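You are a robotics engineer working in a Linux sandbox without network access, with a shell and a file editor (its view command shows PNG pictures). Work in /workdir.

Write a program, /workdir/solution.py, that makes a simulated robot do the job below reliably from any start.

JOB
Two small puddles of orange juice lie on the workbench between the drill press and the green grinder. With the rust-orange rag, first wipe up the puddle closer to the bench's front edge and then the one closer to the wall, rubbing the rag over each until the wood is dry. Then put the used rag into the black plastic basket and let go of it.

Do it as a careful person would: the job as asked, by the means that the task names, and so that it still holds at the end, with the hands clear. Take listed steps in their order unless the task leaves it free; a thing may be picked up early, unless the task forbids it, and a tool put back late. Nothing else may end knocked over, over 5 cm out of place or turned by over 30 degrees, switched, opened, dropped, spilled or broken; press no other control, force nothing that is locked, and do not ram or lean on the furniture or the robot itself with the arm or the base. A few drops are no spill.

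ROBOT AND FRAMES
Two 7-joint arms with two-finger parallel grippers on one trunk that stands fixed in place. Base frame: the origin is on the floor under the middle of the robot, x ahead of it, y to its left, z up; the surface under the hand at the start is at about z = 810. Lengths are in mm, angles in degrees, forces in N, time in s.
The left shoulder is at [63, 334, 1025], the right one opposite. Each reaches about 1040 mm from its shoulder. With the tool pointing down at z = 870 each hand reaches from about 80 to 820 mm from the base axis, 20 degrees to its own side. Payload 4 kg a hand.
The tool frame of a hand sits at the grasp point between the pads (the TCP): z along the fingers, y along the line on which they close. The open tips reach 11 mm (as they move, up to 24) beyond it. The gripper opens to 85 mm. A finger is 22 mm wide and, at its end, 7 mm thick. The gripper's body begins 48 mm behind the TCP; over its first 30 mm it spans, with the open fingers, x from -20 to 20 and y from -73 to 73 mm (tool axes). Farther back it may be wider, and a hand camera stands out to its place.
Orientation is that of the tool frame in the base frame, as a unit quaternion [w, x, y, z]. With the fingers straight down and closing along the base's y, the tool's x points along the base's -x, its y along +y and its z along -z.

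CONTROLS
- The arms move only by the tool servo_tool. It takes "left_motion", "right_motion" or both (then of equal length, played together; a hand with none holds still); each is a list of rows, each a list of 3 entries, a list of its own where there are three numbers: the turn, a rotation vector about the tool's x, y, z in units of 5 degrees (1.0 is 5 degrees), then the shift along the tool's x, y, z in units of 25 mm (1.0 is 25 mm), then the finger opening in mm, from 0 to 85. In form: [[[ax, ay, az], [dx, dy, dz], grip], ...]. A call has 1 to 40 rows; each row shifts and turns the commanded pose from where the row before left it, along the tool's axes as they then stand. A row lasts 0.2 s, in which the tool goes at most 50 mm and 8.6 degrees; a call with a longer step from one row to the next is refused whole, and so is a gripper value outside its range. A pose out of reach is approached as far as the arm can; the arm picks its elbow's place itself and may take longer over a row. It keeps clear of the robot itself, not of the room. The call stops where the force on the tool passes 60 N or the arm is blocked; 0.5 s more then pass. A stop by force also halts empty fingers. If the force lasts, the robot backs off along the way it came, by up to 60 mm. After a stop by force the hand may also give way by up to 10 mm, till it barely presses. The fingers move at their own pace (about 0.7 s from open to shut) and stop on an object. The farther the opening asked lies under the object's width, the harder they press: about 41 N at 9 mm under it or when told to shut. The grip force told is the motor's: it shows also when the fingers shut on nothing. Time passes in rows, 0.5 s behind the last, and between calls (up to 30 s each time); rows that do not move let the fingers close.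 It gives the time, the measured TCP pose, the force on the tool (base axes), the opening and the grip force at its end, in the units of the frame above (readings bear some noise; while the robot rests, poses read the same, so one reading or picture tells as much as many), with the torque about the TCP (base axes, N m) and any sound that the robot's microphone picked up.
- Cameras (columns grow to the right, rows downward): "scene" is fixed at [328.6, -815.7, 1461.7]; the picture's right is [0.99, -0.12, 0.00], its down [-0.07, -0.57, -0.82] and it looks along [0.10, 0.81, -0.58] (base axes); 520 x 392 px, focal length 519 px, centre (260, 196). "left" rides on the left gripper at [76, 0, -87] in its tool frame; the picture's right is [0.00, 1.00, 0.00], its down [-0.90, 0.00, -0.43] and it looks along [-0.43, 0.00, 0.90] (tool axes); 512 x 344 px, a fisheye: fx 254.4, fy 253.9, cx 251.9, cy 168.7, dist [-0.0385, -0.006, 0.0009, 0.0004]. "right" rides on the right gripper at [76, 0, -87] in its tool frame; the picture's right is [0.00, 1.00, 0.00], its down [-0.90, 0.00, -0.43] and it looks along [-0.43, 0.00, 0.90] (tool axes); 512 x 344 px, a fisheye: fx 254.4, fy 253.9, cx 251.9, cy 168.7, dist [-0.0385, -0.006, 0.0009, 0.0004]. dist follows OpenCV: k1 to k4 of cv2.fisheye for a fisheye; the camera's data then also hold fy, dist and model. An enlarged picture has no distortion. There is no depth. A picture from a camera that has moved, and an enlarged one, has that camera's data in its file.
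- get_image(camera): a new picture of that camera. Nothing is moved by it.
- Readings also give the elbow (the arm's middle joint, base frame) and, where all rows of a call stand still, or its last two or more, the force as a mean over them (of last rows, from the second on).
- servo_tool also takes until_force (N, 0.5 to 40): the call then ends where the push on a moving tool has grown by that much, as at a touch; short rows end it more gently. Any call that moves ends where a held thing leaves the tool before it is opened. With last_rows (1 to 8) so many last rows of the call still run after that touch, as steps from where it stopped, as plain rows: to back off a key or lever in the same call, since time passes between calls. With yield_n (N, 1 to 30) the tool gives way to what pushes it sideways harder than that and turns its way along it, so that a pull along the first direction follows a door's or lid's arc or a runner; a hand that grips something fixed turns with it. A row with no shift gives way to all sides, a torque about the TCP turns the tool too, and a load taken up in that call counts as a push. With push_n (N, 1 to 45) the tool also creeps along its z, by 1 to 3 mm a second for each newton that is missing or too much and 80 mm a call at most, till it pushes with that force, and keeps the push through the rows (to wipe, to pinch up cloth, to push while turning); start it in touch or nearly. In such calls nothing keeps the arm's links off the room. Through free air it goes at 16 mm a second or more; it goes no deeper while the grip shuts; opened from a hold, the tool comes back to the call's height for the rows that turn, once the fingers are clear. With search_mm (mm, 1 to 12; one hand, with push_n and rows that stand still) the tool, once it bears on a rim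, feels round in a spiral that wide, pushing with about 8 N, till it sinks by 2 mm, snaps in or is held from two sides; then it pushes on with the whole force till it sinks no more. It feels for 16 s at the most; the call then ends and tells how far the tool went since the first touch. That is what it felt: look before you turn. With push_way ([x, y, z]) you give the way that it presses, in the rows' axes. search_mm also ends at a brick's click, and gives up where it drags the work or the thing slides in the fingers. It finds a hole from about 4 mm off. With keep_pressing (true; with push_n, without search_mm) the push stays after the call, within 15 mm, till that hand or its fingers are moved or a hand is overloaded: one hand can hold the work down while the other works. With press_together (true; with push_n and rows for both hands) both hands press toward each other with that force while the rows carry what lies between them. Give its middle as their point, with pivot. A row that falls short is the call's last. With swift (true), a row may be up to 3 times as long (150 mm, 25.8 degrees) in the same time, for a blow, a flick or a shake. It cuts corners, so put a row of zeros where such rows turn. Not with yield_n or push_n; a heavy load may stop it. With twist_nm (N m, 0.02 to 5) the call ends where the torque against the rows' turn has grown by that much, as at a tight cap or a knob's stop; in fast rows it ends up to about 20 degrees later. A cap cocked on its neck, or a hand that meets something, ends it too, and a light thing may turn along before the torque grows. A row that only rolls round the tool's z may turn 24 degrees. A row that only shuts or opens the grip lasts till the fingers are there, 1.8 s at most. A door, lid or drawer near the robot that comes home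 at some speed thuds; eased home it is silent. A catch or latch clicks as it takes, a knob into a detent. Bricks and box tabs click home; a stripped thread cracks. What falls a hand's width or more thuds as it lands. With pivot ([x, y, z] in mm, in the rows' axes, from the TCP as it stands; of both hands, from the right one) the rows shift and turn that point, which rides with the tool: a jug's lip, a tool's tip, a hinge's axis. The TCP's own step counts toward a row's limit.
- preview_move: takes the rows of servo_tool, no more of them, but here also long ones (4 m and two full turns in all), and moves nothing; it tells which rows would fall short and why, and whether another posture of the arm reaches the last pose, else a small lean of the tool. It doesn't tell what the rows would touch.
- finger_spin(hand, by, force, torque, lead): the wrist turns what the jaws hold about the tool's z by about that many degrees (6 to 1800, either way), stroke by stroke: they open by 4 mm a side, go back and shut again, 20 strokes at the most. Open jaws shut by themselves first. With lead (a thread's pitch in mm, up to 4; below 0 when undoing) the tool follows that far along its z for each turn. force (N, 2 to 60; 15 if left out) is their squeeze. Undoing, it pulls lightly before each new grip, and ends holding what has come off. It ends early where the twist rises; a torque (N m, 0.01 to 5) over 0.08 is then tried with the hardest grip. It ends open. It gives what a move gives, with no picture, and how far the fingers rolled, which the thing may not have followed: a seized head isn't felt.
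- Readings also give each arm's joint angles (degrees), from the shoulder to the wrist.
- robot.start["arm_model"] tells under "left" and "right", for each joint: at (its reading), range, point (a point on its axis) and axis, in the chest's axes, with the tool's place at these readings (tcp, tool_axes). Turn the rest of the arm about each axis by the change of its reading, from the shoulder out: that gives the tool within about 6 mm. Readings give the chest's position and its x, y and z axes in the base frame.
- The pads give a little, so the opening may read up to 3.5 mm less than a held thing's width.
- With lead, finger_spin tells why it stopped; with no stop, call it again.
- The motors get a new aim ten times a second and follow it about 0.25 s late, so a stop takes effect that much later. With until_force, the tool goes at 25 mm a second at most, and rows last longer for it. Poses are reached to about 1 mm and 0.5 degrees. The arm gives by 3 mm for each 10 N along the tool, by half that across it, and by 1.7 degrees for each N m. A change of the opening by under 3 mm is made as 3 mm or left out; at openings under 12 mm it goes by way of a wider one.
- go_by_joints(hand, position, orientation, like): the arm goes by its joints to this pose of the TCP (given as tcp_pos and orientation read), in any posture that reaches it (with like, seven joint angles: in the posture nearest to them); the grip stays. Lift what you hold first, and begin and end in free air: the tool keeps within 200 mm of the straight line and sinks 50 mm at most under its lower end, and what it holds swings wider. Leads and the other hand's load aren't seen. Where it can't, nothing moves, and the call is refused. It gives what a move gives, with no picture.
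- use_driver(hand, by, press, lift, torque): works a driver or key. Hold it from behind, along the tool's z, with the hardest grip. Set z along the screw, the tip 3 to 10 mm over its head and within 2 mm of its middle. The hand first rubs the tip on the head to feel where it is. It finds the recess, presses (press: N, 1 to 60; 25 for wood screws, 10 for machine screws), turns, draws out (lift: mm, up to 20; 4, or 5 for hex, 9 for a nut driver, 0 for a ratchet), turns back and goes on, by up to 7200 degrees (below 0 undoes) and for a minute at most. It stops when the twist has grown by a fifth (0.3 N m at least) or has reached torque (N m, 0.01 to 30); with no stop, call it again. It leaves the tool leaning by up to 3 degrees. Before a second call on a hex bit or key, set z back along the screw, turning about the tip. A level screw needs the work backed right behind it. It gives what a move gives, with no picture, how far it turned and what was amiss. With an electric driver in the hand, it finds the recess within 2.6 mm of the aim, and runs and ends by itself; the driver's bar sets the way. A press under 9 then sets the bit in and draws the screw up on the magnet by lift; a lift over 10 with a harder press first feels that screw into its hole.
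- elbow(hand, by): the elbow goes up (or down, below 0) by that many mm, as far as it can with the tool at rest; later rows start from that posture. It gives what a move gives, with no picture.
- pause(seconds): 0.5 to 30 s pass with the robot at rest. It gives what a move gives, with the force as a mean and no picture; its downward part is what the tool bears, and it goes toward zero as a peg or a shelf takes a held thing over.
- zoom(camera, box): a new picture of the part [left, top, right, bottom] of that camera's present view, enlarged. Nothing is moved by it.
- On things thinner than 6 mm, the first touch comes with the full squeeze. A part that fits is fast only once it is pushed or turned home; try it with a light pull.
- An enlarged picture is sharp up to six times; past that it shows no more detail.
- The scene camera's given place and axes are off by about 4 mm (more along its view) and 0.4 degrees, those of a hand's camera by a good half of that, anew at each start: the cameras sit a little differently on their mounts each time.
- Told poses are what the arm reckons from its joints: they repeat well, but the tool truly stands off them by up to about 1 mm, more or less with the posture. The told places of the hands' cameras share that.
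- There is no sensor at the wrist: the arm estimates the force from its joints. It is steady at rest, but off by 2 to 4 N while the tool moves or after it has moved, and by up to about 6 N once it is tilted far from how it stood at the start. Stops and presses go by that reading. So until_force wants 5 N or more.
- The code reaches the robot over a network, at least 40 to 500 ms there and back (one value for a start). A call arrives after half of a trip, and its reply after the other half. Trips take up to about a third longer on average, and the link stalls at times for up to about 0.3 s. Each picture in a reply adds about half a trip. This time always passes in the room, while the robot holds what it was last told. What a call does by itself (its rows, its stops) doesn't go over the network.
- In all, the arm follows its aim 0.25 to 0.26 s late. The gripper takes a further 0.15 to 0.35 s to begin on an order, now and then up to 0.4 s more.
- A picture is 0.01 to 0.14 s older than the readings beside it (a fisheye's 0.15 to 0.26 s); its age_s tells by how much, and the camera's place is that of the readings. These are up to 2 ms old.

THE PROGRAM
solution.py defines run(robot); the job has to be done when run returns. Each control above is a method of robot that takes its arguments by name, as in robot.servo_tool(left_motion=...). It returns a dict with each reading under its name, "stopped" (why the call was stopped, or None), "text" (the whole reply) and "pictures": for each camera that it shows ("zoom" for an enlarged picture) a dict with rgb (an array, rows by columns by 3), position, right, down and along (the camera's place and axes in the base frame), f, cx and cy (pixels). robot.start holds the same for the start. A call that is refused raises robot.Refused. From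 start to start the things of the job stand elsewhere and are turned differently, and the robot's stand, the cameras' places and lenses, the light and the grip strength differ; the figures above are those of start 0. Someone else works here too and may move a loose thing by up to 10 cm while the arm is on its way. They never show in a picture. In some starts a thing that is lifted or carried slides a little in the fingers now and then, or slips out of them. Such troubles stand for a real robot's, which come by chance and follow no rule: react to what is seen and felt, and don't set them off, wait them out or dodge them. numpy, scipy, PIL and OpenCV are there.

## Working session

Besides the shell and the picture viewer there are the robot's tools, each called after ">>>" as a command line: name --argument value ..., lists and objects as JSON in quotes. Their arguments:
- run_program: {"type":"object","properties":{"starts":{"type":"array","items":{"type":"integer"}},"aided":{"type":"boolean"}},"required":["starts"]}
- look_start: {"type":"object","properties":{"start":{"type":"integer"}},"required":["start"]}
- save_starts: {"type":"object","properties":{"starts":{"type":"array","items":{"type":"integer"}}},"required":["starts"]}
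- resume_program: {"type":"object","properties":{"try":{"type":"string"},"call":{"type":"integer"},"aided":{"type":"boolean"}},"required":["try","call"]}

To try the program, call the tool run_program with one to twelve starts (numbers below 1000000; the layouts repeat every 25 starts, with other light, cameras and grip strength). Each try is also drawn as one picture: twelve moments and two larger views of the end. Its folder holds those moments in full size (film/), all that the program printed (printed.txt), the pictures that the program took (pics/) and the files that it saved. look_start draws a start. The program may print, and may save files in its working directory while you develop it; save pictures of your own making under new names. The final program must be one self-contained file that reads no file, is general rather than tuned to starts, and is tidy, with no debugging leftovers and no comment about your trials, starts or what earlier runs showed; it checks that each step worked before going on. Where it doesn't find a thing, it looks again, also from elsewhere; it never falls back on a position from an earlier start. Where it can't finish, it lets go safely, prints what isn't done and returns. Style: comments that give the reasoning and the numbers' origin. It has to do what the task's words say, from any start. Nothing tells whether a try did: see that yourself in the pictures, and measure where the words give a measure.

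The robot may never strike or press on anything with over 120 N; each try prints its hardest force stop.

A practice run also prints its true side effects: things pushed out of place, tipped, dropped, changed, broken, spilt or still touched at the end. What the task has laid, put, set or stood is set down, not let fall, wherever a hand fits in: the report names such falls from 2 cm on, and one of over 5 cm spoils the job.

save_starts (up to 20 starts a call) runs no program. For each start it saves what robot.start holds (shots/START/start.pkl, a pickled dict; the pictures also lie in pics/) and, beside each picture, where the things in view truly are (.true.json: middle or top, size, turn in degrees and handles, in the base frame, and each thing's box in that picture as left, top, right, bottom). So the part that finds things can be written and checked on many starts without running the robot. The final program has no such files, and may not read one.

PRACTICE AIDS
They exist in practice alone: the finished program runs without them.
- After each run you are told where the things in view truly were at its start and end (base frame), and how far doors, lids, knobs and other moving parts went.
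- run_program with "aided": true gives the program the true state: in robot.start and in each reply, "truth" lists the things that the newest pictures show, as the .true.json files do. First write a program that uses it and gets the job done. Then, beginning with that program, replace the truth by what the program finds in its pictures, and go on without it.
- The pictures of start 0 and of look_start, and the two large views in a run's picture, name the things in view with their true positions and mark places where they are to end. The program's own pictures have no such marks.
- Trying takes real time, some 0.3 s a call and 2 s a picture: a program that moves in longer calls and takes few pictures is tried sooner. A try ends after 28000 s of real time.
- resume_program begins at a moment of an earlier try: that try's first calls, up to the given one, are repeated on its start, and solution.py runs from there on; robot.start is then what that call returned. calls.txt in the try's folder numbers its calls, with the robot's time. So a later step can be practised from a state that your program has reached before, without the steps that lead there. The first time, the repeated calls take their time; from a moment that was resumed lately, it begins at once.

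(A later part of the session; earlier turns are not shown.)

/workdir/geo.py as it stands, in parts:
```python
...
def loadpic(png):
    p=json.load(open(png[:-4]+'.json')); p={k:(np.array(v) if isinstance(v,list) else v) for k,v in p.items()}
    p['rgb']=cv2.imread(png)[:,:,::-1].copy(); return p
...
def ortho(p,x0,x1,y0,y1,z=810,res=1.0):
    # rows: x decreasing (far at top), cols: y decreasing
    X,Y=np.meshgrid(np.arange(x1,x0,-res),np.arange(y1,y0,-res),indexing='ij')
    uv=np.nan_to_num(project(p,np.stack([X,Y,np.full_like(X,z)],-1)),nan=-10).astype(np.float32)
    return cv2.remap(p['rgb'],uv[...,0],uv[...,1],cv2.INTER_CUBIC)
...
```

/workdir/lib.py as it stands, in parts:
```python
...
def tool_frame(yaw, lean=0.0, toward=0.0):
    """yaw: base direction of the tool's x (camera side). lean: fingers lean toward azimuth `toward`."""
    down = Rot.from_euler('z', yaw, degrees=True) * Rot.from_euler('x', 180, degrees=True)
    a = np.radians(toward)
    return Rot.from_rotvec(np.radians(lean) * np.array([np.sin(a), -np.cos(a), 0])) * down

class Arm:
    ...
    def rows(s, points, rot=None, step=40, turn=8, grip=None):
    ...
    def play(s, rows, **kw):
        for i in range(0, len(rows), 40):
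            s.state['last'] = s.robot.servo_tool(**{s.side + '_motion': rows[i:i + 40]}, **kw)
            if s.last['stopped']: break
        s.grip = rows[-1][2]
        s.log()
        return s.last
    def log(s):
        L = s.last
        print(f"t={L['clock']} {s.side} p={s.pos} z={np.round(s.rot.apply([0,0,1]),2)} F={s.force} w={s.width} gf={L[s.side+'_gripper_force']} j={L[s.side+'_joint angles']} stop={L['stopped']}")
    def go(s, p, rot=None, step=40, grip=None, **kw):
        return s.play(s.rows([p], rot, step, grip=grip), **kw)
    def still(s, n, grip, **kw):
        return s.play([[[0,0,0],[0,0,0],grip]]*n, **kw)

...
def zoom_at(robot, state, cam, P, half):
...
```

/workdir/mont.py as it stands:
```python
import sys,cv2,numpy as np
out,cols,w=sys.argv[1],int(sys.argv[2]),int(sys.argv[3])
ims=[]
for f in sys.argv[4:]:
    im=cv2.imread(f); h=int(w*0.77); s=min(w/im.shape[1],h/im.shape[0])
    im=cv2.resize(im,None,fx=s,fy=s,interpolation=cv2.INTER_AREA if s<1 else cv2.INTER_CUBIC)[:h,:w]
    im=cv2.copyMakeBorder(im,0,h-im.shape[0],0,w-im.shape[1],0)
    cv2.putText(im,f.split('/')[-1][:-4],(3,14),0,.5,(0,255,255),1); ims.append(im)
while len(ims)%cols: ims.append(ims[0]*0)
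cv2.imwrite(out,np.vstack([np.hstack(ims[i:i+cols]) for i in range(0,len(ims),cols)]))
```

>>> run_program --starts '[22]' --aided true

```text
start 22: the program ran to its end; ended at 23 s after 21 calls; force stops 0; side effects: rag is still touched; rag was laid on the spill, not wiped over it; picture: runs/004_start22/film.png
truly, at the start (base frame, mm): shop rag middle [820.0, 48.0, 811.0], its own corners [[921.0, -1.0, 811.0], [919.0, -1.0, 813.0], [721.0, 4.0, 812.0], [721.0, 1.0, 811.0]], 52% lying open; plastic basket middle [372.0, -14.0, 855.0], turned 99.0 degrees; drill press guard middle [506.0, 330.0, 1300.0], turned to 85.0 degrees (shut 0.0, open 85.0); wire wheel middle [540.0, -225.0, 970.0], turned to 0.0 degrees (shut 0.0, open 360.0); drill press chuck middle [640.0, 330.0, 1207.0], turned to 0.0 degrees (shut 0.0, open 360.0); drill press switch middle [570.0, 355.0, 1373.0], turned to -0.0 degrees (shut 0.0, open 50.0); drill press quill middle [640.0, 330.0, 1307.0], slid to -0.0 (shut 0.0, open 70.0); bench grinder switch middle [450.0, -360.0, 853.0], turned to -0.0 degrees (shut 0.0, open 50.0); drill press feed lever middle [690.0, 226.0, 1370.0], turned to -0.0 degrees (shut 0.0, open 120.0); aluminium spacer middle [430.0, 340.0, 820.0], turned -90.0 degrees
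truly, at the end (base frame, mm): shop rag middle [694.0, 15.0, 983.0], its own corners [[724.0, -23.0, 930.0], [730.0, -30.0, 938.0], [637.0, -26.0, 966.0], [643.0, -30.0, 965.0]], 22% lying open; plastic basket middle [372.0, -14.0, 855.0], turned 99.0 degrees; drill press guard middle [506.0, 330.0, 1300.0], turned to 85.0 degrees (shut 0.0, open 85.0); angle bracket middle [742.0, -150.0, 835.0], turned -90.0 degrees; wire wheel middle [540.0, -225.0, 970.0], turned to 0.0 degrees (shut 0.0, open 360.0); drill press plug middle [977.0, 130.0, 980.0], turned -90.0 degrees; drill press chuck middle [640.0, 330.0, 1207.0], turned to 0.0 degrees (shut 0.0, open 360.0); drill press switch middle [570.0, 355.0, 1373.0], turned to -0.0 degrees (shut 0.0, open 50.0); drill press cord middle [938.0, 182.0, 841.0]; drill press quill middle [640.0, 330.0, 1307.0], slid to -0.0 (shut 0.0, open 70.0); drill press feed lever middle [690.0, 226.0, 1370.0], turned to -0.0 degrees (shut 0.0, open 120.0); aluminium spacer middle [430.0, 340.0, 820.0], turned -90.0 degrees
truly, parts that move: drill press guard turns from 0 (shut) to 85 (open) degrees: 85 at the start, 85 to 85 on the way, 85 at the end; wire wheel turns from 0 (shut) to 360 (open) degrees: 0 at the start, 0 to 0 on the way, 0 at the end; drill press chuck turns from 0 (shut) to 360 (open) degrees: 0 at the start, 0 to 0 on the way, 0 at the end; drill press switch turns from 0 (shut) to 50 (open) degrees: -0 at the start, -0 to -0 on the way, -0 at the end; drill press quill slides from 0 (shut) to 70 (open) mm: -0 at the start, -0 to -0 on the way, -0 at the end; bench grinder switch turns from 0 (shut) to 50 (open) degrees: -0 at the start, -0 to -0 on the way, -0 at the end; drill press feed lever turns from 0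 (shut) to 120 (open) degrees: -0 at the start, -0 to -0 on the way, -0 at the end
t=2.2 right p=[ 610.2   11.2 1049.9] z=[ 0.47  0.17 -0.87] F=[-1.5  2.2 -0.3] w=65.2 gf=0.1 j=[34.4, 27.4, -1.4, 77.5, 11.4, 46.6, 159.1] stop=None
t=4.3 right p=[805.6  46.2 861.4] z=[ 0.47  0.17 -0.87] F=[-0.8  3.   0.6] w=65.2 gf=0.0 j=[27.4, 64.3, -2.9, 40.2, 9.5, 46.5, 166.9] stop=None
t=7.4 right p=[806.4  49.1 832.6] z=[ 0.48  0.17 -0.86] F=[-1.8  2.2  1.7] w=65.5 gf=0.7 j=[27.5, 65.7, -3.0, 42.9, 10.3, 41.5, 166.2] stop=stopped in row 11 (right hand): the force on the tool changed by as much as was asked; the commanded pose now lies on the row's line, as far along as the tool got
t=8.6 right p=[805.9  48.7 832.6] z=[ 0.47  0.17 -0.86] F=[-0.5  2.6  2.3] w=65.5 gf=0.4 j=[27.4, 65.8, -3.2, 42.3, 10.2, 42.4, 166.3] stop=None
19.978620529174805
t=18.0 right p=[808.   48.7 838. ] z=[ 0.48  0.18 -0.86] F=[-2.2  1.8  8.6] w=4.8 gf=5.0 j=[27.3, 65.3, -3.2, 43.1, 10.5, 41.3, 165.9] stop=None
clock: 18.0
left_tcp_pos: [324.2, 189.9, 1189.2]
left_orientation: [0.0, 0.0, 1.0, 0.0]
left_wrist_force: [-0.4, -0.5, -0.5]
left_mean force: [-0.44, -0.46, -0.54]
left_ft_torque: [0.16, 0.04, 0.06]
left_gripper_width: 85.2
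left_gripper_force: 0.0
left_joint angles: [23.1, -1.3, -4.4, 81.6, -0.1, 99.7, 152.5]
left_elbow: [53.1, 339.0, 1444.8]
right_tcp_pos: [808.0, 48.7, 838.0]
right_orientation: [0.263, -0.165, 0.949, 0.048]
right_wrist_force: [-2.2, 1.8, 8.6]
right_mean force: [-1.76, 2.05, 8.0]
right_ft_torque: [-0.24, -0.38, -0.28]
right_gripper_width: 4.8
right_gripper_force: 5.0
right_joint angles: [27.3, 65.3, -3.2, 43.1, 10.5, 41.3, 165.9]
right_elbow: [401.9, -160.0, 1201.0]
right joints allow a turn about the tool's z of: [360.0, -10.0]
chest position: [-0.2, 0.0, 1024.8]
chest axes: [[1.0, 0.0, 0.0002], [0.0, 1.0, 0.0], [-0.0002, 0.0, 1.0]]
77.1469829082489
t=19.9 right p=[786.   43.6 889.6] z=[ 0.47  0.17 -0.87] F=[-1.   2.9 -0.1] w=3.6 gf=2.8 j=[27.3, 59.0, -4.2, 46.7, 11.0, 44.9, 165.5] stop=None
t=22.2 right p=[ 685.4   13.9 1019.5] z=[ 0.47  0.18 -0.86] F=[-0.9 -0.3  0.1] w=3.6 gf=3.3 j=[29.2, 37.4, -3.6, 66.0, 10.6, 47.4, 163.1] stop=None
[{'name': 'shop rag', 'centre': [693.0, 15.0, 983.0], 'corners': [[749.0, 61.0, 936.0], [624.0, 42.0, 965.0], [636.0, -26.0, 967.0], [727.0, -30.0, 938.0]], 'top_z': 1022.0, 'own_corners': [[720.0, -23.0, 930.0], [727.0, -30.0, 938.0], [636.0, -26.0, 967.0], [642.0, -29.0, 965.0]], 'lies_open': 0.22}]
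110.8891167640686
```

```bash
cd /workdir; ls runs runs/004_start22/pics; cat runs/004_start22/calls.txt; python3 mont.py view/a.png 4 450 $(ls runs/004_start22/pics/*.png | grep -v /000_ | grep -v scene)
```

```text
runs:
003_start22
004_start22

runs/004_start22/pics:
000_left.json
000_left.png
000_right.json
000_right.png
000_scene.json
000_scene.png
003_scene.json
003_scene.png
004_zoom.json
004_zoom.png
007_scene.json
007_scene.png
008_zoom.json
008_zoom.png
011_scene.json
011_scene.png
012_zoom.json
012_zoom.png
013_right.json
013_right.png
015_scene.json
015_scene.png
016_zoom.json
016_zoom.png
018_scene.json
018_scene.png
019_zoom.json
019_zoom.png
020_left.json
020_left.png
021_zoom.json
021_zoom.png
022_right.json
022_right.png
1 2.2 s servo_tool
2 4.3 s servo_tool
3 4.3 s get_image
4 4.5 s zoom
5 7.4 s servo_tool
6 8.6 s servo_tool
7 8.6 s get_image
8 8.8 s zoom
9 18.0 s servo_tool
10 18.1 s get_image
11 18.2 s zoom
12 18.3 s get_image
13 19.9 s servo_tool
14 20.0 s get_image
15 20.1 s zoom
16 22.2 s servo_tool
17 22.3 s get_image
18 22.4 s zoom
19 22.5 s get_image
20 22.6 s zoom
21 22.8 s get_image
```

View /workdir/view/a.png

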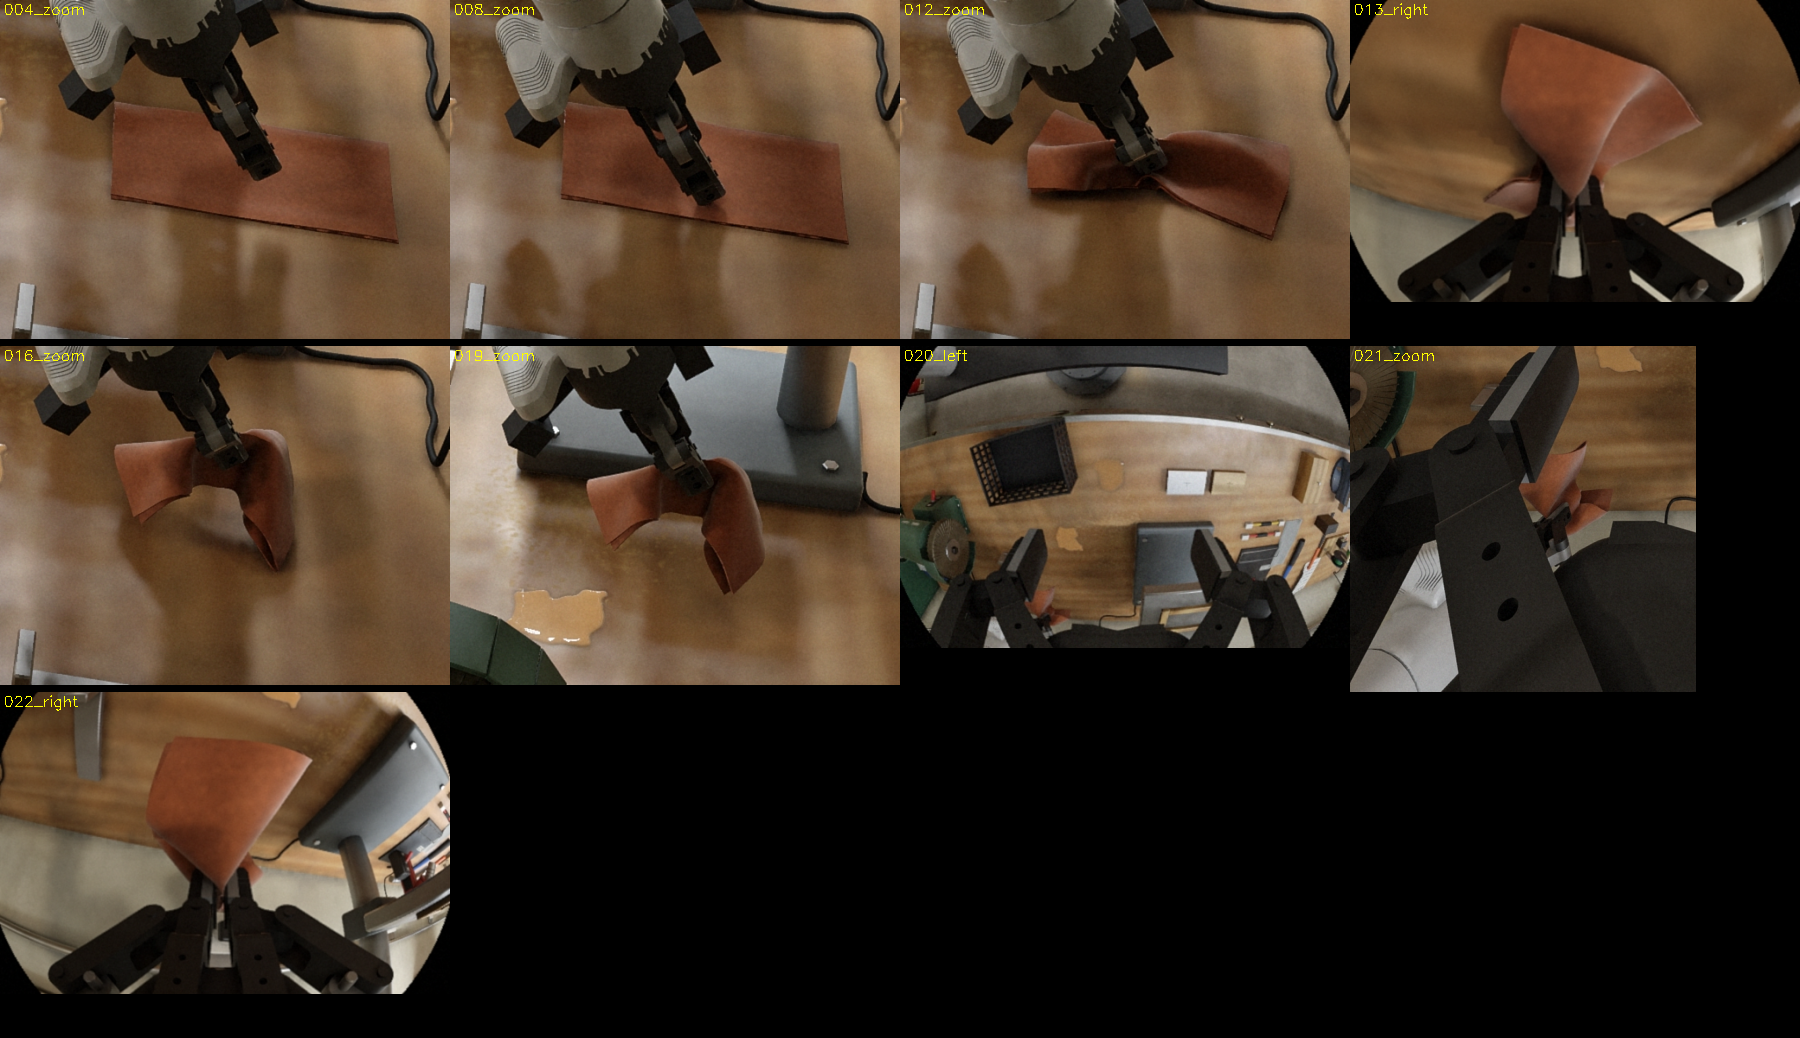

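```bash
cd /workdir; cat >> lib.py <<'E'

def aim(cam_pos, target, yaw):
    """Tool pose whose camera stands at cam_pos, with tool x toward yaw and the camera's axis on the target."""
    d = np.array(target, float) - cam_pos; d /= np.linalg.norm(d)
    r0 = tool_frame(yaw)
    a = r0.apply([-0.43, 0, 0.90]); a /= np.linalg.norm(a)
    v = np.cross(a, d); ang = np.arctan2(np.linalg.norm(v), a @ d)
    r = Rot.from_rotvec(v / np.linalg.norm(v) * ang) * r0
    return np.array(cam_pos) - r.apply([76, 0, -87]), r
E
cat > e3.py <<'E'
def run(robot):
    st = {'last': robot.start}
    R, L = Arm(robot, 'right', st), Arm(robot, 'left', st)
    R.grip = 0
    off = np.array([50, 100, 0])
    p1, p2 = off + [368, 70, 810], off + [548, -47, 810]
    t=time.time()
    L.go(off + [230, 300, 1130], tool_frame(140, 15, -40))
    def look():
        zoom_at(robot, st, 'left', p1, 80)
    look()
    rot = tool_frame(180)
    R.go(p1 + [0, 0, 160], rot)
    zoom_at(robot, st, 'scene', R.pos-[0,0,50], 130)
    R.go(p1 + [-10, 20, 45], rot, step=20)
    R.go(p1 + [-10, 20, 15], rot, step=4, until_force=6)
    zoom_at(robot, st, 'scene', p1+[0,0,30], 130)
    zoom_at(robot, st, 'left', p1+[0,0,30], 130)
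    R.play(R.rows([R.pos + [20, 0, 0]], step=10), push_n=8)
    R.go(R.pos + [0, 0, 140], step=30)
    R.go(R.pos + [60, -150, 30])
    look()
    R.go(p1 + [0, 0, 160], rot)
    R.go(p1 + [0, 10, 45], rot, step=20)
    R.go(p1 + [0, 10, 15], rot, step=4, until_force=6)
    c = R.pos
    R.play(R.rows([c + [40, 0, 0], c+[-40,0,0], c], step=15), push_n=8)
    zoom_at(robot, st, 'left', p1+[0,0,30], 130)
    R.go(R.pos + [0, 0, 140], step=30)
    R.go(R.pos + [60, -150, 30])
    look()
    zoom_at(robot, st, 'scene', R.pos-[0,0,50], 130)
    print(time.time()-t)
E
cat lib.py e3.py > solution.py
```

```text
(no output)
```

>>> resume_program --try "004_start22" --call 16 --aided true

```text
start 22: the program ran to its end; ended at 49 s after 29 calls; force stops 0; side effects: rag is still touched; picture: runs/005_start22/film.png
truly, at the start (base frame, mm): shop rag middle [820.0, 48.0, 811.0], its own corners [[921.0, -1.0, 811.0], [919.0, -1.0, 813.0], [721.0, 4.0, 812.0], [721.0, 1.0, 811.0]], 52% lying open; plastic basket middle [372.0, -14.0, 855.0], turned 99.0 degrees; drill press guard middle [506.0, 330.0, 1300.0], turned to 85.0 degrees (shut 0.0, open 85.0); wire wheel middle [540.0, -225.0, 970.0], turned to 0.0 degrees (shut 0.0, open 360.0); drill press chuck middle [640.0, 330.0, 1207.0], turned to 0.0 degrees (shut 0.0, open 360.0); drill press switch middle [570.0, 355.0, 1373.0], turned to -0.0 degrees (shut 0.0, open 50.0); drill press quill middle [640.0, 330.0, 1307.0], slid to -0.0 (shut 0.0, open 70.0); bench grinder switch middle [450.0, -360.0, 853.0], turned to -0.0 degrees (shut 0.0, open 50.0); drill press feed lever middle [690.0, 226.0, 1370.0], turned to -0.0 degrees (shut 0.0, open 120.0); aluminium spacer middle [430.0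, 340.0, 820.0], turned -90.0 degrees
truly, at the end (base frame, mm): shop rag middle [479.0, 34.0, 960.0], its own corners [[490.0, 29.0, 888.0], [485.0, 12.0, 897.0], [426.0, 22.0, 951.0], [426.0, 15.0, 950.0]], 14% lying open; plastic basket middle [372.0, -14.0, 855.0], turned 99.0 degrees; wire wheel middle [540.0, -225.0, 970.0], turned to 0.0 degrees (shut 0.0, open 360.0); drill press guard middle [506.0, 330.0, 1300.0], turned to 85.0 degrees (shut 0.0, open 85.0); pine cleat middle [430.0, 450.0, 820.0], turned -90.0 degrees; aluminium spacer middle [430.0, 340.0, 820.0], turned -90.0 degrees; angle bracket middle [742.0, -150.0, 835.0], turned -90.0 degrees; drill press chuck middle [640.0, 330.0, 1207.0], turned to 0.0 degrees (shut 0.0, open 360.0); drill press switch middle [570.0, 355.0, 1373.0], turned to -0.0 degrees (shut 0.0, open 50.0); drill press quill middle [640.0, 330.0, 1307.0], slid to -0.0 (shut 0.0, open 70.0); bench grinder switch middle [450.0, -360.0, 853.0], turned to -0.0 degrees (shut 0.0, open 50.0)
truly, parts that move: drill press guard turns from 0 (shut) to 85 (open) degrees: 85 at the start, 85 to 85 on the way, 85 at the end; wire wheel turns from 0 (shut) to 360 (open) degrees: 0 at the start, 0 to 0 on the way, 0 at the end; drill press chuck turns from 0 (shut) to 360 (open) degrees: 0 at the start, 0 to 0 on the way, 0 at the end; drill press switch turns from 0 (shut) to 50 (open) degrees: -0 at the start, -0 to -0 on the way, -0 at the end; drill press quill slides from 0 (shut) to 70 (open) mm: -0 at the start, -0 to -0 on the way, -0 at the end; bench grinder switch turns from 0 (shut) to 50 (open) degrees: -0 at the start, -0 to -0 on the way, -0 at the end; drill press feed lever turns from 0 (shut) to 120 (open)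 degrees: -0 at the start, -0 to -0 on the way, -0 at the end
t=24.5 left p=[ 280.6  400.2 1129.4] z=[ 0.2  -0.17 -0.96] F=[-0.9 -0.2  0.7] w=85.2 gf=0.1 j=[82.7, -51.9, 34.9, 106.9, 31.3, 100.7, 175.4] stop=None
t=26.9 right p=[417.1 168.6 968.8] z=[ 0.01 -0.01 -1.  ] F=[ 1.9  0.1 -1. ] w=3.6 gf=2.6 j=[53.4, 46.0, -2.8, 51.2, 2.6, 83.0, 124.5] stop=None
t=28.9 right p=[407.8 190.5 855.2] z=[-0.  0. -1.] F=[ 1.6  2.1 -0.8] w=3.6 gf=2.9 j=[54.9, 52.5, -2.6, 59.4, 2.1, 68.0, 122.7] stop=None
t=30.9 right p=[408.1 190.1 838. ] z=[-0.    0.01 -1.  ] F=[0.6 1.6 2.4] w=4.0 gf=2.6 j=[54.6, 53.5, -3.0, 60.6, 2.3, 65.7, 122.5] stop=stopped in row 7 (right hand): the force on the tool changed by as much as was asked; the commanded pose now lies on the row's line, as far along as the tool got
t=32.4 right p=[426.8 190.8 837.2] z=[-0.  0. -1.] F=[-2.3  1.   3.7] w=4.0 gf=2.7 j=[53.3, 55.3, -3.1, 56.7, 2.5, 67.9, 123.8] stop=None
t=34.0 right p=[428.2 190.2 973.8] z=[-0.  0. -1.] F=[-0.3  0.7 -2. ] w=3.6 gf=2.5 j=[53.1, 50.4, -4.4, 41.7, 3.3, 88.1, 123.8] stop=None
t=35.6 right p=[ 487.1   39.8 1003.5] z=[-0.  0. -1.] F=[ 0.3  1.3 -1.3] w=3.6 gf=2.6 j=[38.8, 37.3, -3.9, 61.3, 2.2, 81.4, 137.7] stop=None
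t=37.9 right p=[419.6 169.3 969.7] z=[-0.  0. -1.] F=[ 0.1  0.9 -1.7] w=3.6 gf=3.0 j=[52.1, 46.4, -5.0, 50.5, 3.6, 83.3, 123.8] stop=None
t=40.5 right p=[417.3 181.1 854.9] z=[-0. -0. -1.] F=[ 0.1  1.1 -0.1] w=3.6 gf=2.7 j=[53.0, 52.5, -4.3, 59.4, 3.7, 68.4, 123.3] stop=None
t=42.6 right p=[417.5 180.  836.6] z=[ 0.01 -0.   -1.  ] F=[-0.4  0.7  1.8] w=3.6 gf=2.7 j=[53.1, 53.2, -4.3, 61.6, 4.2, 65.0, 122.4] stop=stopped in row 8 (right hand): the force on the tool changed by as much as was asked; the commanded pose now lies on the row's line, as far along as the tool got
t=45.5 right p=[415.8 181.4 836. ] z=[-0.  0. -1.] F=[-2.1  1.1  7.8] w=3.6 gf=3.2 j=[52.2, 53.5, -6.1, 61.3, 5.1, 65.4, 122.0] stop=None
t=47.3 right p=[416.5 180.  970.9] z=[ 0.  0. -1.] F=[ 0.5 -0.7 -1.2] w=3.6 gf=2.8 j=[52.1, 47.7, -7.6, 47.9, 5.6, 84.7, 122.3] stop=None
t=48.9 right p=[ 475.6   29.8 1001. ] z=[-0.  0. -1.] F=[ 0.8  1.  -0.2] w=3.6 gf=2.9 j=[36.7, 35.3, -7.5, 65.8, 4.2, 79.1, 136.3] stop=None
188.768159866333
```

```bash
cd /workdir; python3 mont.py view/a.png 4 450 $(ls runs/005_start22/pics/*.png | grep -v /000_ | grep -v scene)
```

```text
(no output)
```

View /workdir/view/a.png

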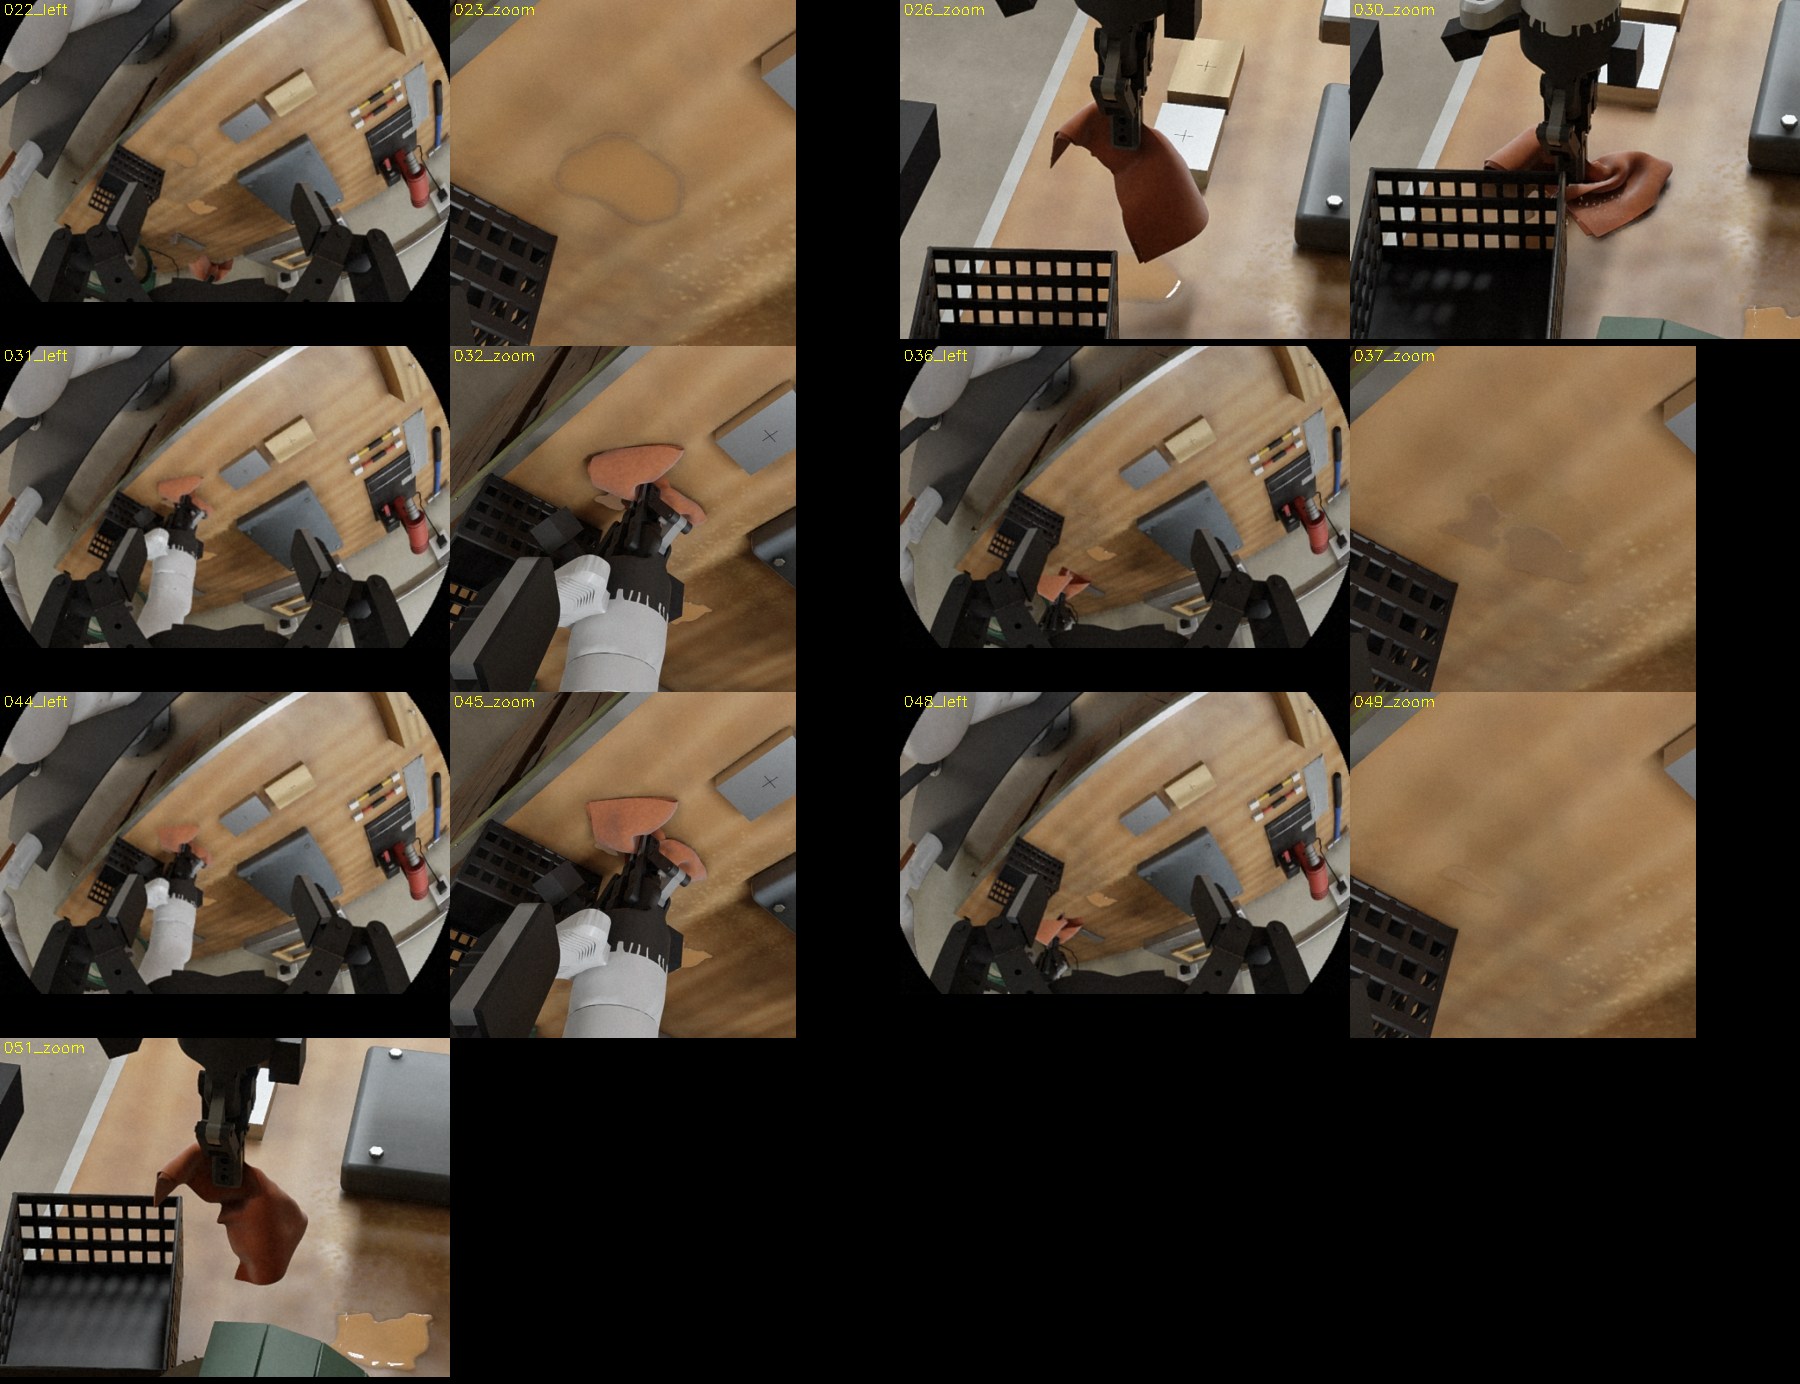

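```bash
cd /workdir; python3 - <<'E'
from geo import *
b=(418-110,418+110,170-110,170+110)
O=[ortho(loadpic(f'runs/005_start22/pics/{n}_zoom.png'),*b,res=.4) for n in('023','037','049')]
E=[]
for o in O:
    f=np.log(cv2.GaussianBlur(o.astype(np.float32),(0,0),1.5)+8)
    E.append(np.clip(128+900*(f-cv2.GaussianBlur(f,(0,0),25)),0,255).astype(np.uint8))
cv2.imwrite('view/a.png',np.vstack([np.hstack(O),np.hstack(E)])[:,:,::-1])
E
```

```text
(no output)
```

View /workdir/view/a.png

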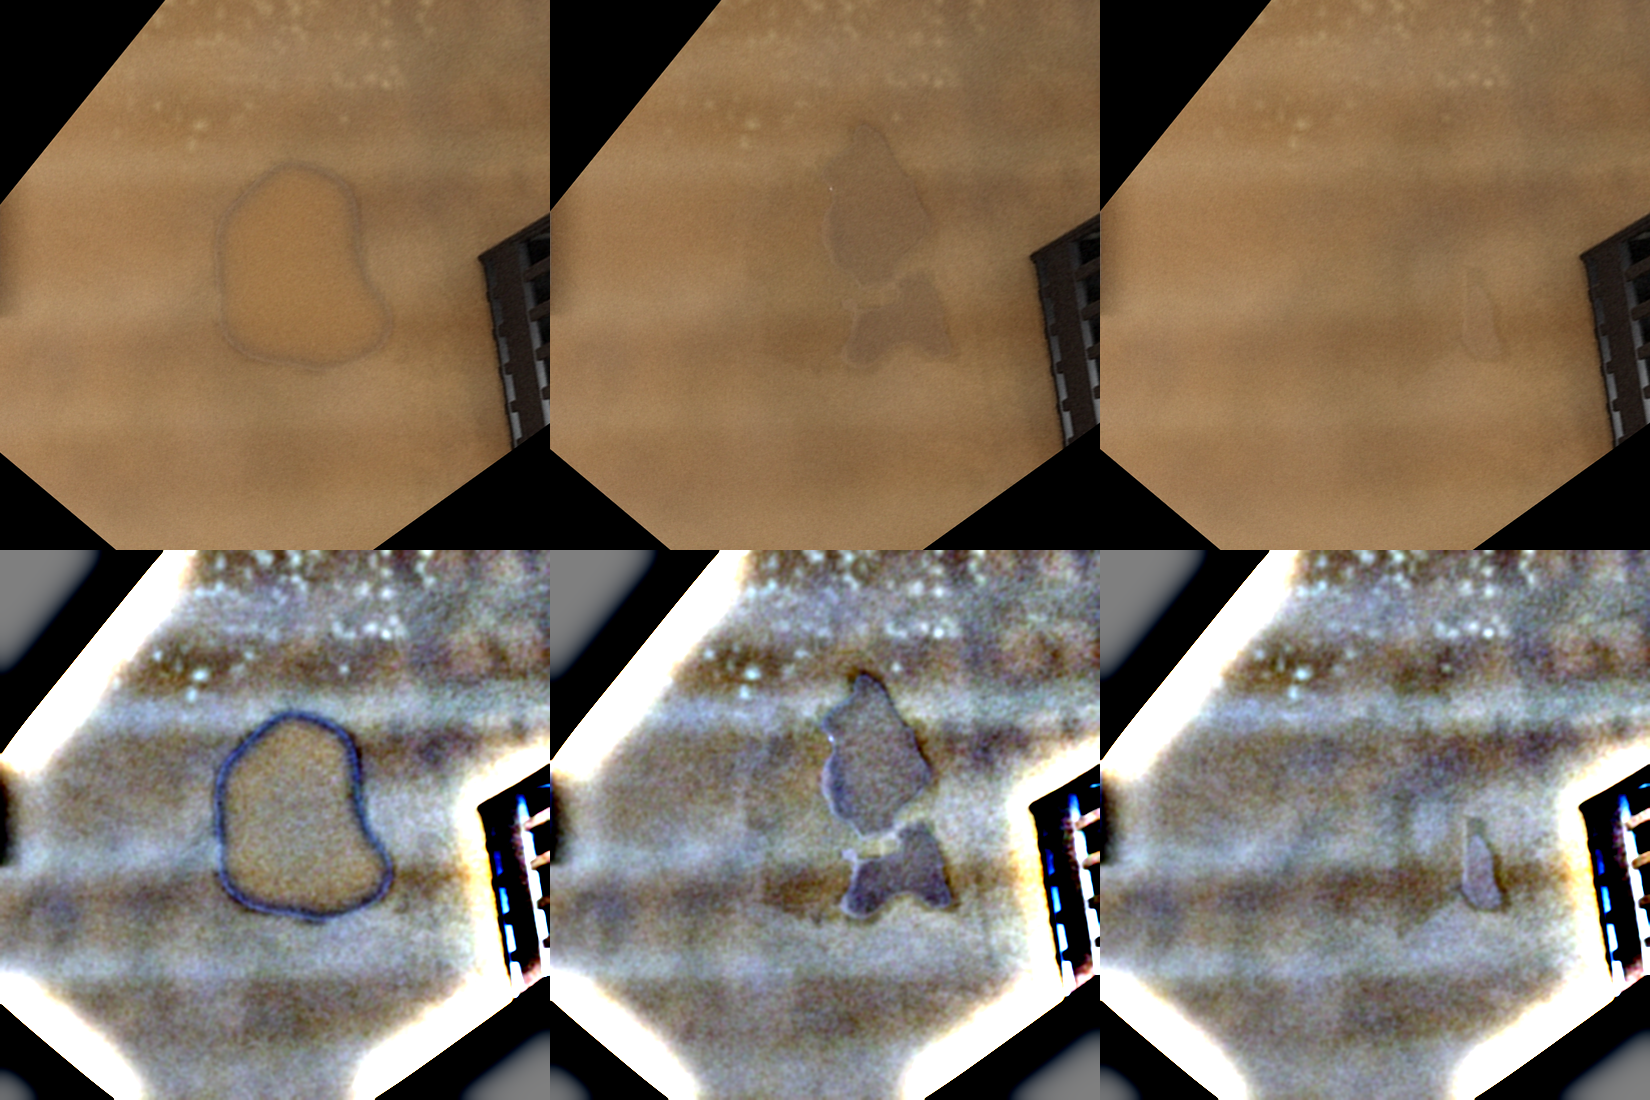

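```bash
cd /workdir; cat > e4.py <<'E'
def run(robot):
    st = {'last': robot.start}
    R, L = Arm(robot, 'right', st), Arm(robot, 'left', st)
    L.go([230, 330, 1150], tool_frame(180))
    robot.get_image(camera='left')
    R.go([400, -150, 1100], tool_frame(180), grip=0)
    R.still(3, 0)
    robot.get_image(camera='right')
    zoom_at(robot, st, 'scene', R.pos+[0,0,110], 170)
    R.go([400, -150, 1100], tool_frame(90), grip=0)
    zoom_at(robot, st, 'scene', R.pos+[0,0,110], 170)
    R.go([400, -150, 1100], tool_frame(135), grip=85)
    # look level at the drill press and at the grinder
    for cam, tgt, yaw in (([400,-150,1150],[640,200,1200],230),([520,-120,1120],[640,200,1100],200),([300,-50,1150],[540,-325,970],140),([250,-300,1150],[540,-325,970],180)):
        p, r = aim(np.array(cam, float), tgt, yaw)
        try:
            st['last'] = robot.go_by_joints(hand='right', position=list(p), orientation=list(np.roll(r.as_quat(), 1)))
            R.log()
        except robot.Refused as e: print(e)
        robot.get_image(camera='right')
    robot.get_image(camera='scene')
E
sed -i 's/    for cam, tgt, yaw in (.*/    for cam, tgt, yaw in (([330,-150,1150],[640,200,1100],200),([400,-190,1200],[640,200,1100],200),([300,-50,1150],[540,-325,970],140),([250,-300,1150],[540,-325,970],180)):/' e4.py
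cat lib.py e4.py > solution.py
```

```text
(no output)
```

>>> run_program --starts '[10]'

```text
start 10: the program ran to its end; ended at 31 s after 20 calls; force stops 0; side effects: none; picture: runs/006_start10/film.png
truly, at the start (base frame, mm): shop rag middle [820.0, -52.0, 811.0], its own corners [[921.0, -101.0, 811.0], [919.0, -101.0, 813.0], [721.0, -96.0, 812.0], [721.0, -99.0, 811.0]], 52% lying open; plastic basket middle [414.0, -164.0, 855.0], turned -71.0 degrees; drill press guard middle [506.0, 230.0, 1300.0], turned to 85.0 degrees (shut 0.0, open 85.0); wire wheel middle [540.0, -325.0, 970.0], turned to 0.0 degrees (shut 0.0, open 360.0); drill press switch middle [570.0, 255.0, 1373.0], turned to -0.0 degrees (shut 0.0, open 50.0); drill press chuck middle [640.0, 230.0, 1207.0], turned to 0.0 degrees (shut 0.0, open 360.0); drill press quill middle [640.0, 230.0, 1307.0], slid to -0.0 (shut 0.0, open 70.0); drill press feed lever middle [690.0, 126.0, 1370.0], turned to -0.0 degrees (shut 0.0, open 120.0); bench grinder switch middle [450.0, -460.0, 853.0], turned to -0.0 degrees (shut 0.0, open 50.0); aluminium spacer middle [430.0, 240.0, 820.0], turned -90.0 degrees
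truly, at the end (base frame, mm): shop rag middle [820.0, -52.0, 811.0], its own corners [[921.0, -101.0, 811.0], [919.0, -101.0, 813.0], [721.0, -96.0, 812.0], [721.0, -99.0, 811.0]], 52% lying open; plastic basket middle [414.0, -164.0, 855.0], turned -71.0 degrees; wire wheel middle [540.0, -325.0, 970.0], turned to 0.0 degrees (shut 0.0, open 360.0); bench grinder switch middle [450.0, -460.0, 853.0], turned to -0.0 degrees (shut 0.0, open 50.0); drill press guard middle [506.0, 230.0, 1300.0], turned to 85.0 degrees (shut 0.0, open 85.0); pine cleat middle [430.0, 350.0, 820.0], turned -90.0 degrees; aluminium spacer middle [430.0, 240.0, 820.0], turned -90.0 degrees; buffing wheel middle [540.0, -635.0, 970.0], turned to 0.0 degrees (shut 0.0, open 360.0); drill press switch middle [570.0, 255.0, 1373.0], turned to -0.0 degrees (shut 0.0, open 50.0); drill press chuck middle [640.0, 230.0, 1207.0], turned to 0.0 degrees (shut 0.0, open 360.0)
truly, parts that move: drill press guard turns from 0 (shut) to 85 (open) degrees: 85 at the start, 85 to 85 on the way, 85 at the end; wire wheel turns from 0 (shut) to 360 (open) degrees: 0 at the start, 0 to 0 on the way, 0 at the end; drill press switch turns from 0 (shut) to 50 (open) degrees: -0 at the start, -0 to -0 on the way, -0 at the end; drill press chuck turns from 0 (shut) to 360 (open) degrees: 0 at the start, 0 to 0 on the way, 0 at the end; drill press quill slides from 0 (shut) to 70 (open) mm: -0 at the start, -0 to -0 on the way, -0 at the end; drill press feed lever turns from 0 (shut) to 120 (open) degrees: -0 at the start, -0 to -0 on the way, -0 at the end; bench grinder switch turns from 0 (shut) to 50 (open) degrees: -0 at the start, -0 to -0 on the way, -0 at the end; buffing wheel turns from 0 (shut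) to 360 (open) degrees: 0 at the start, 0 to 0 on the way, 0 at the end
t=1.9 left p=[ 229.6  330.2 1150.2] z=[ 0.   -0.01 -1.  ] F=[ 1.7 -0.4 -0.3] w=85.2 gf=0.1 j=[20.1, -21.0, 11.4, 103.1, 3.8, 97.3, 171.2] stop=None
t=4.1 right p=[ 400.1 -149.6 1099.1] z=[ 0. -0. -1.] F=[0.5 0.8 0.5] w=0.0 gf=28.5 j=[-22.4, 25.5, -77.4, 84.3, 25.1, 89.7, 126.1] stop=None
t=5.5 right p=[ 400.1 -149.6 1099.2] z=[ 0.01 -0.   -1.  ] F=[0.5 0.9 0.5] w=0.0 gf=27.7 j=[-22.4, 25.5, -77.4, 84.3, 25.1, 89.7, 126.1] stop=None
t=9.8 right p=[ 399.7 -149.3 1100.7] z=[-0.01  0.   -1.  ] F=[ 1.5  1.6 -0.7] w=0.0 gf=28.6 j=[-11.2, 16.1, -52.1, 84.0, 12.3, 86.3, 49.7] stop=None
t=12.5 right p=[ 400.2 -149.8 1100.2] z=[ 0.    0.01 -1.  ] F=[ 1.  -0.1 -0.1] w=85.2 gf=0.1 j=[-18.3, 19.2, -64.3, 84.4, 17.2, 86.7, 89.5] stop=None
t=19.1 right p=[ 413.2  -71.2 1167.3] z=[ 0.46  0.73 -0.5 ] F=[ 2.  -0.3  1.4] w=85.2 gf=0.1 j=[109.6, -42.6, 51.7, 123.7, 52.3, 28.6, 134.8] stop=None
t=21.8 right p=[ 472.2 -100.  1203.1] z=[ 0.26  0.78 -0.57] F=[ 1.8  0.4 -0.7] w=85.2 gf=0.1 j=[126.0, -56.5, 56.4, 99.8, 40.7, 56.3, 155.9] stop=None
t=26.9 right p=[ 377.  -133.1 1128.4] z=[ 0.37 -0.5  -0.79] F=[1.  1.5 2. ] w=85.2 gf=0.0 j=[90.4, 15.1, 40.5, 89.0, 27.3, 89.5, 83.4] stop=None
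t=30.2 right p=[ 360.4 -308.  1117.6] z=[ 0.54 -0.08 -0.84] F=[2.4 1.1 1.3] w=85.2 gf=0.0 j=[69.3, -29.8, 23.8, 120.4, 40.5, 70.4, 123.2] stop=None
```

```bash
cd /workdir; ls runs/006_start10/pics/*.png; python3 mont.py view/a.png 3 640 $(ls runs/006_start10/pics/*.png | grep -v /000_ | grep -v 00._scene)
```

```text
runs/006_start10/pics/000_left.png
runs/006_start10/pics/000_right.png
runs/006_start10/pics/000_scene.png
runs/006_start10/pics/002_left.png
runs/006_start10/pics/006_right.png
runs/006_start10/pics/007_scene.png
runs/006_start10/pics/008_zoom.png
runs/006_start10/pics/010_scene.png
runs/006_start10/pics/011_zoom.png
runs/006_start10/pics/015_right.png
runs/006_start10/pics/017_right.png
runs/006_start10/pics/020_right.png
runs/006_start10/pics/022_right.png
runs/006_start10/pics/023_scene.png
```

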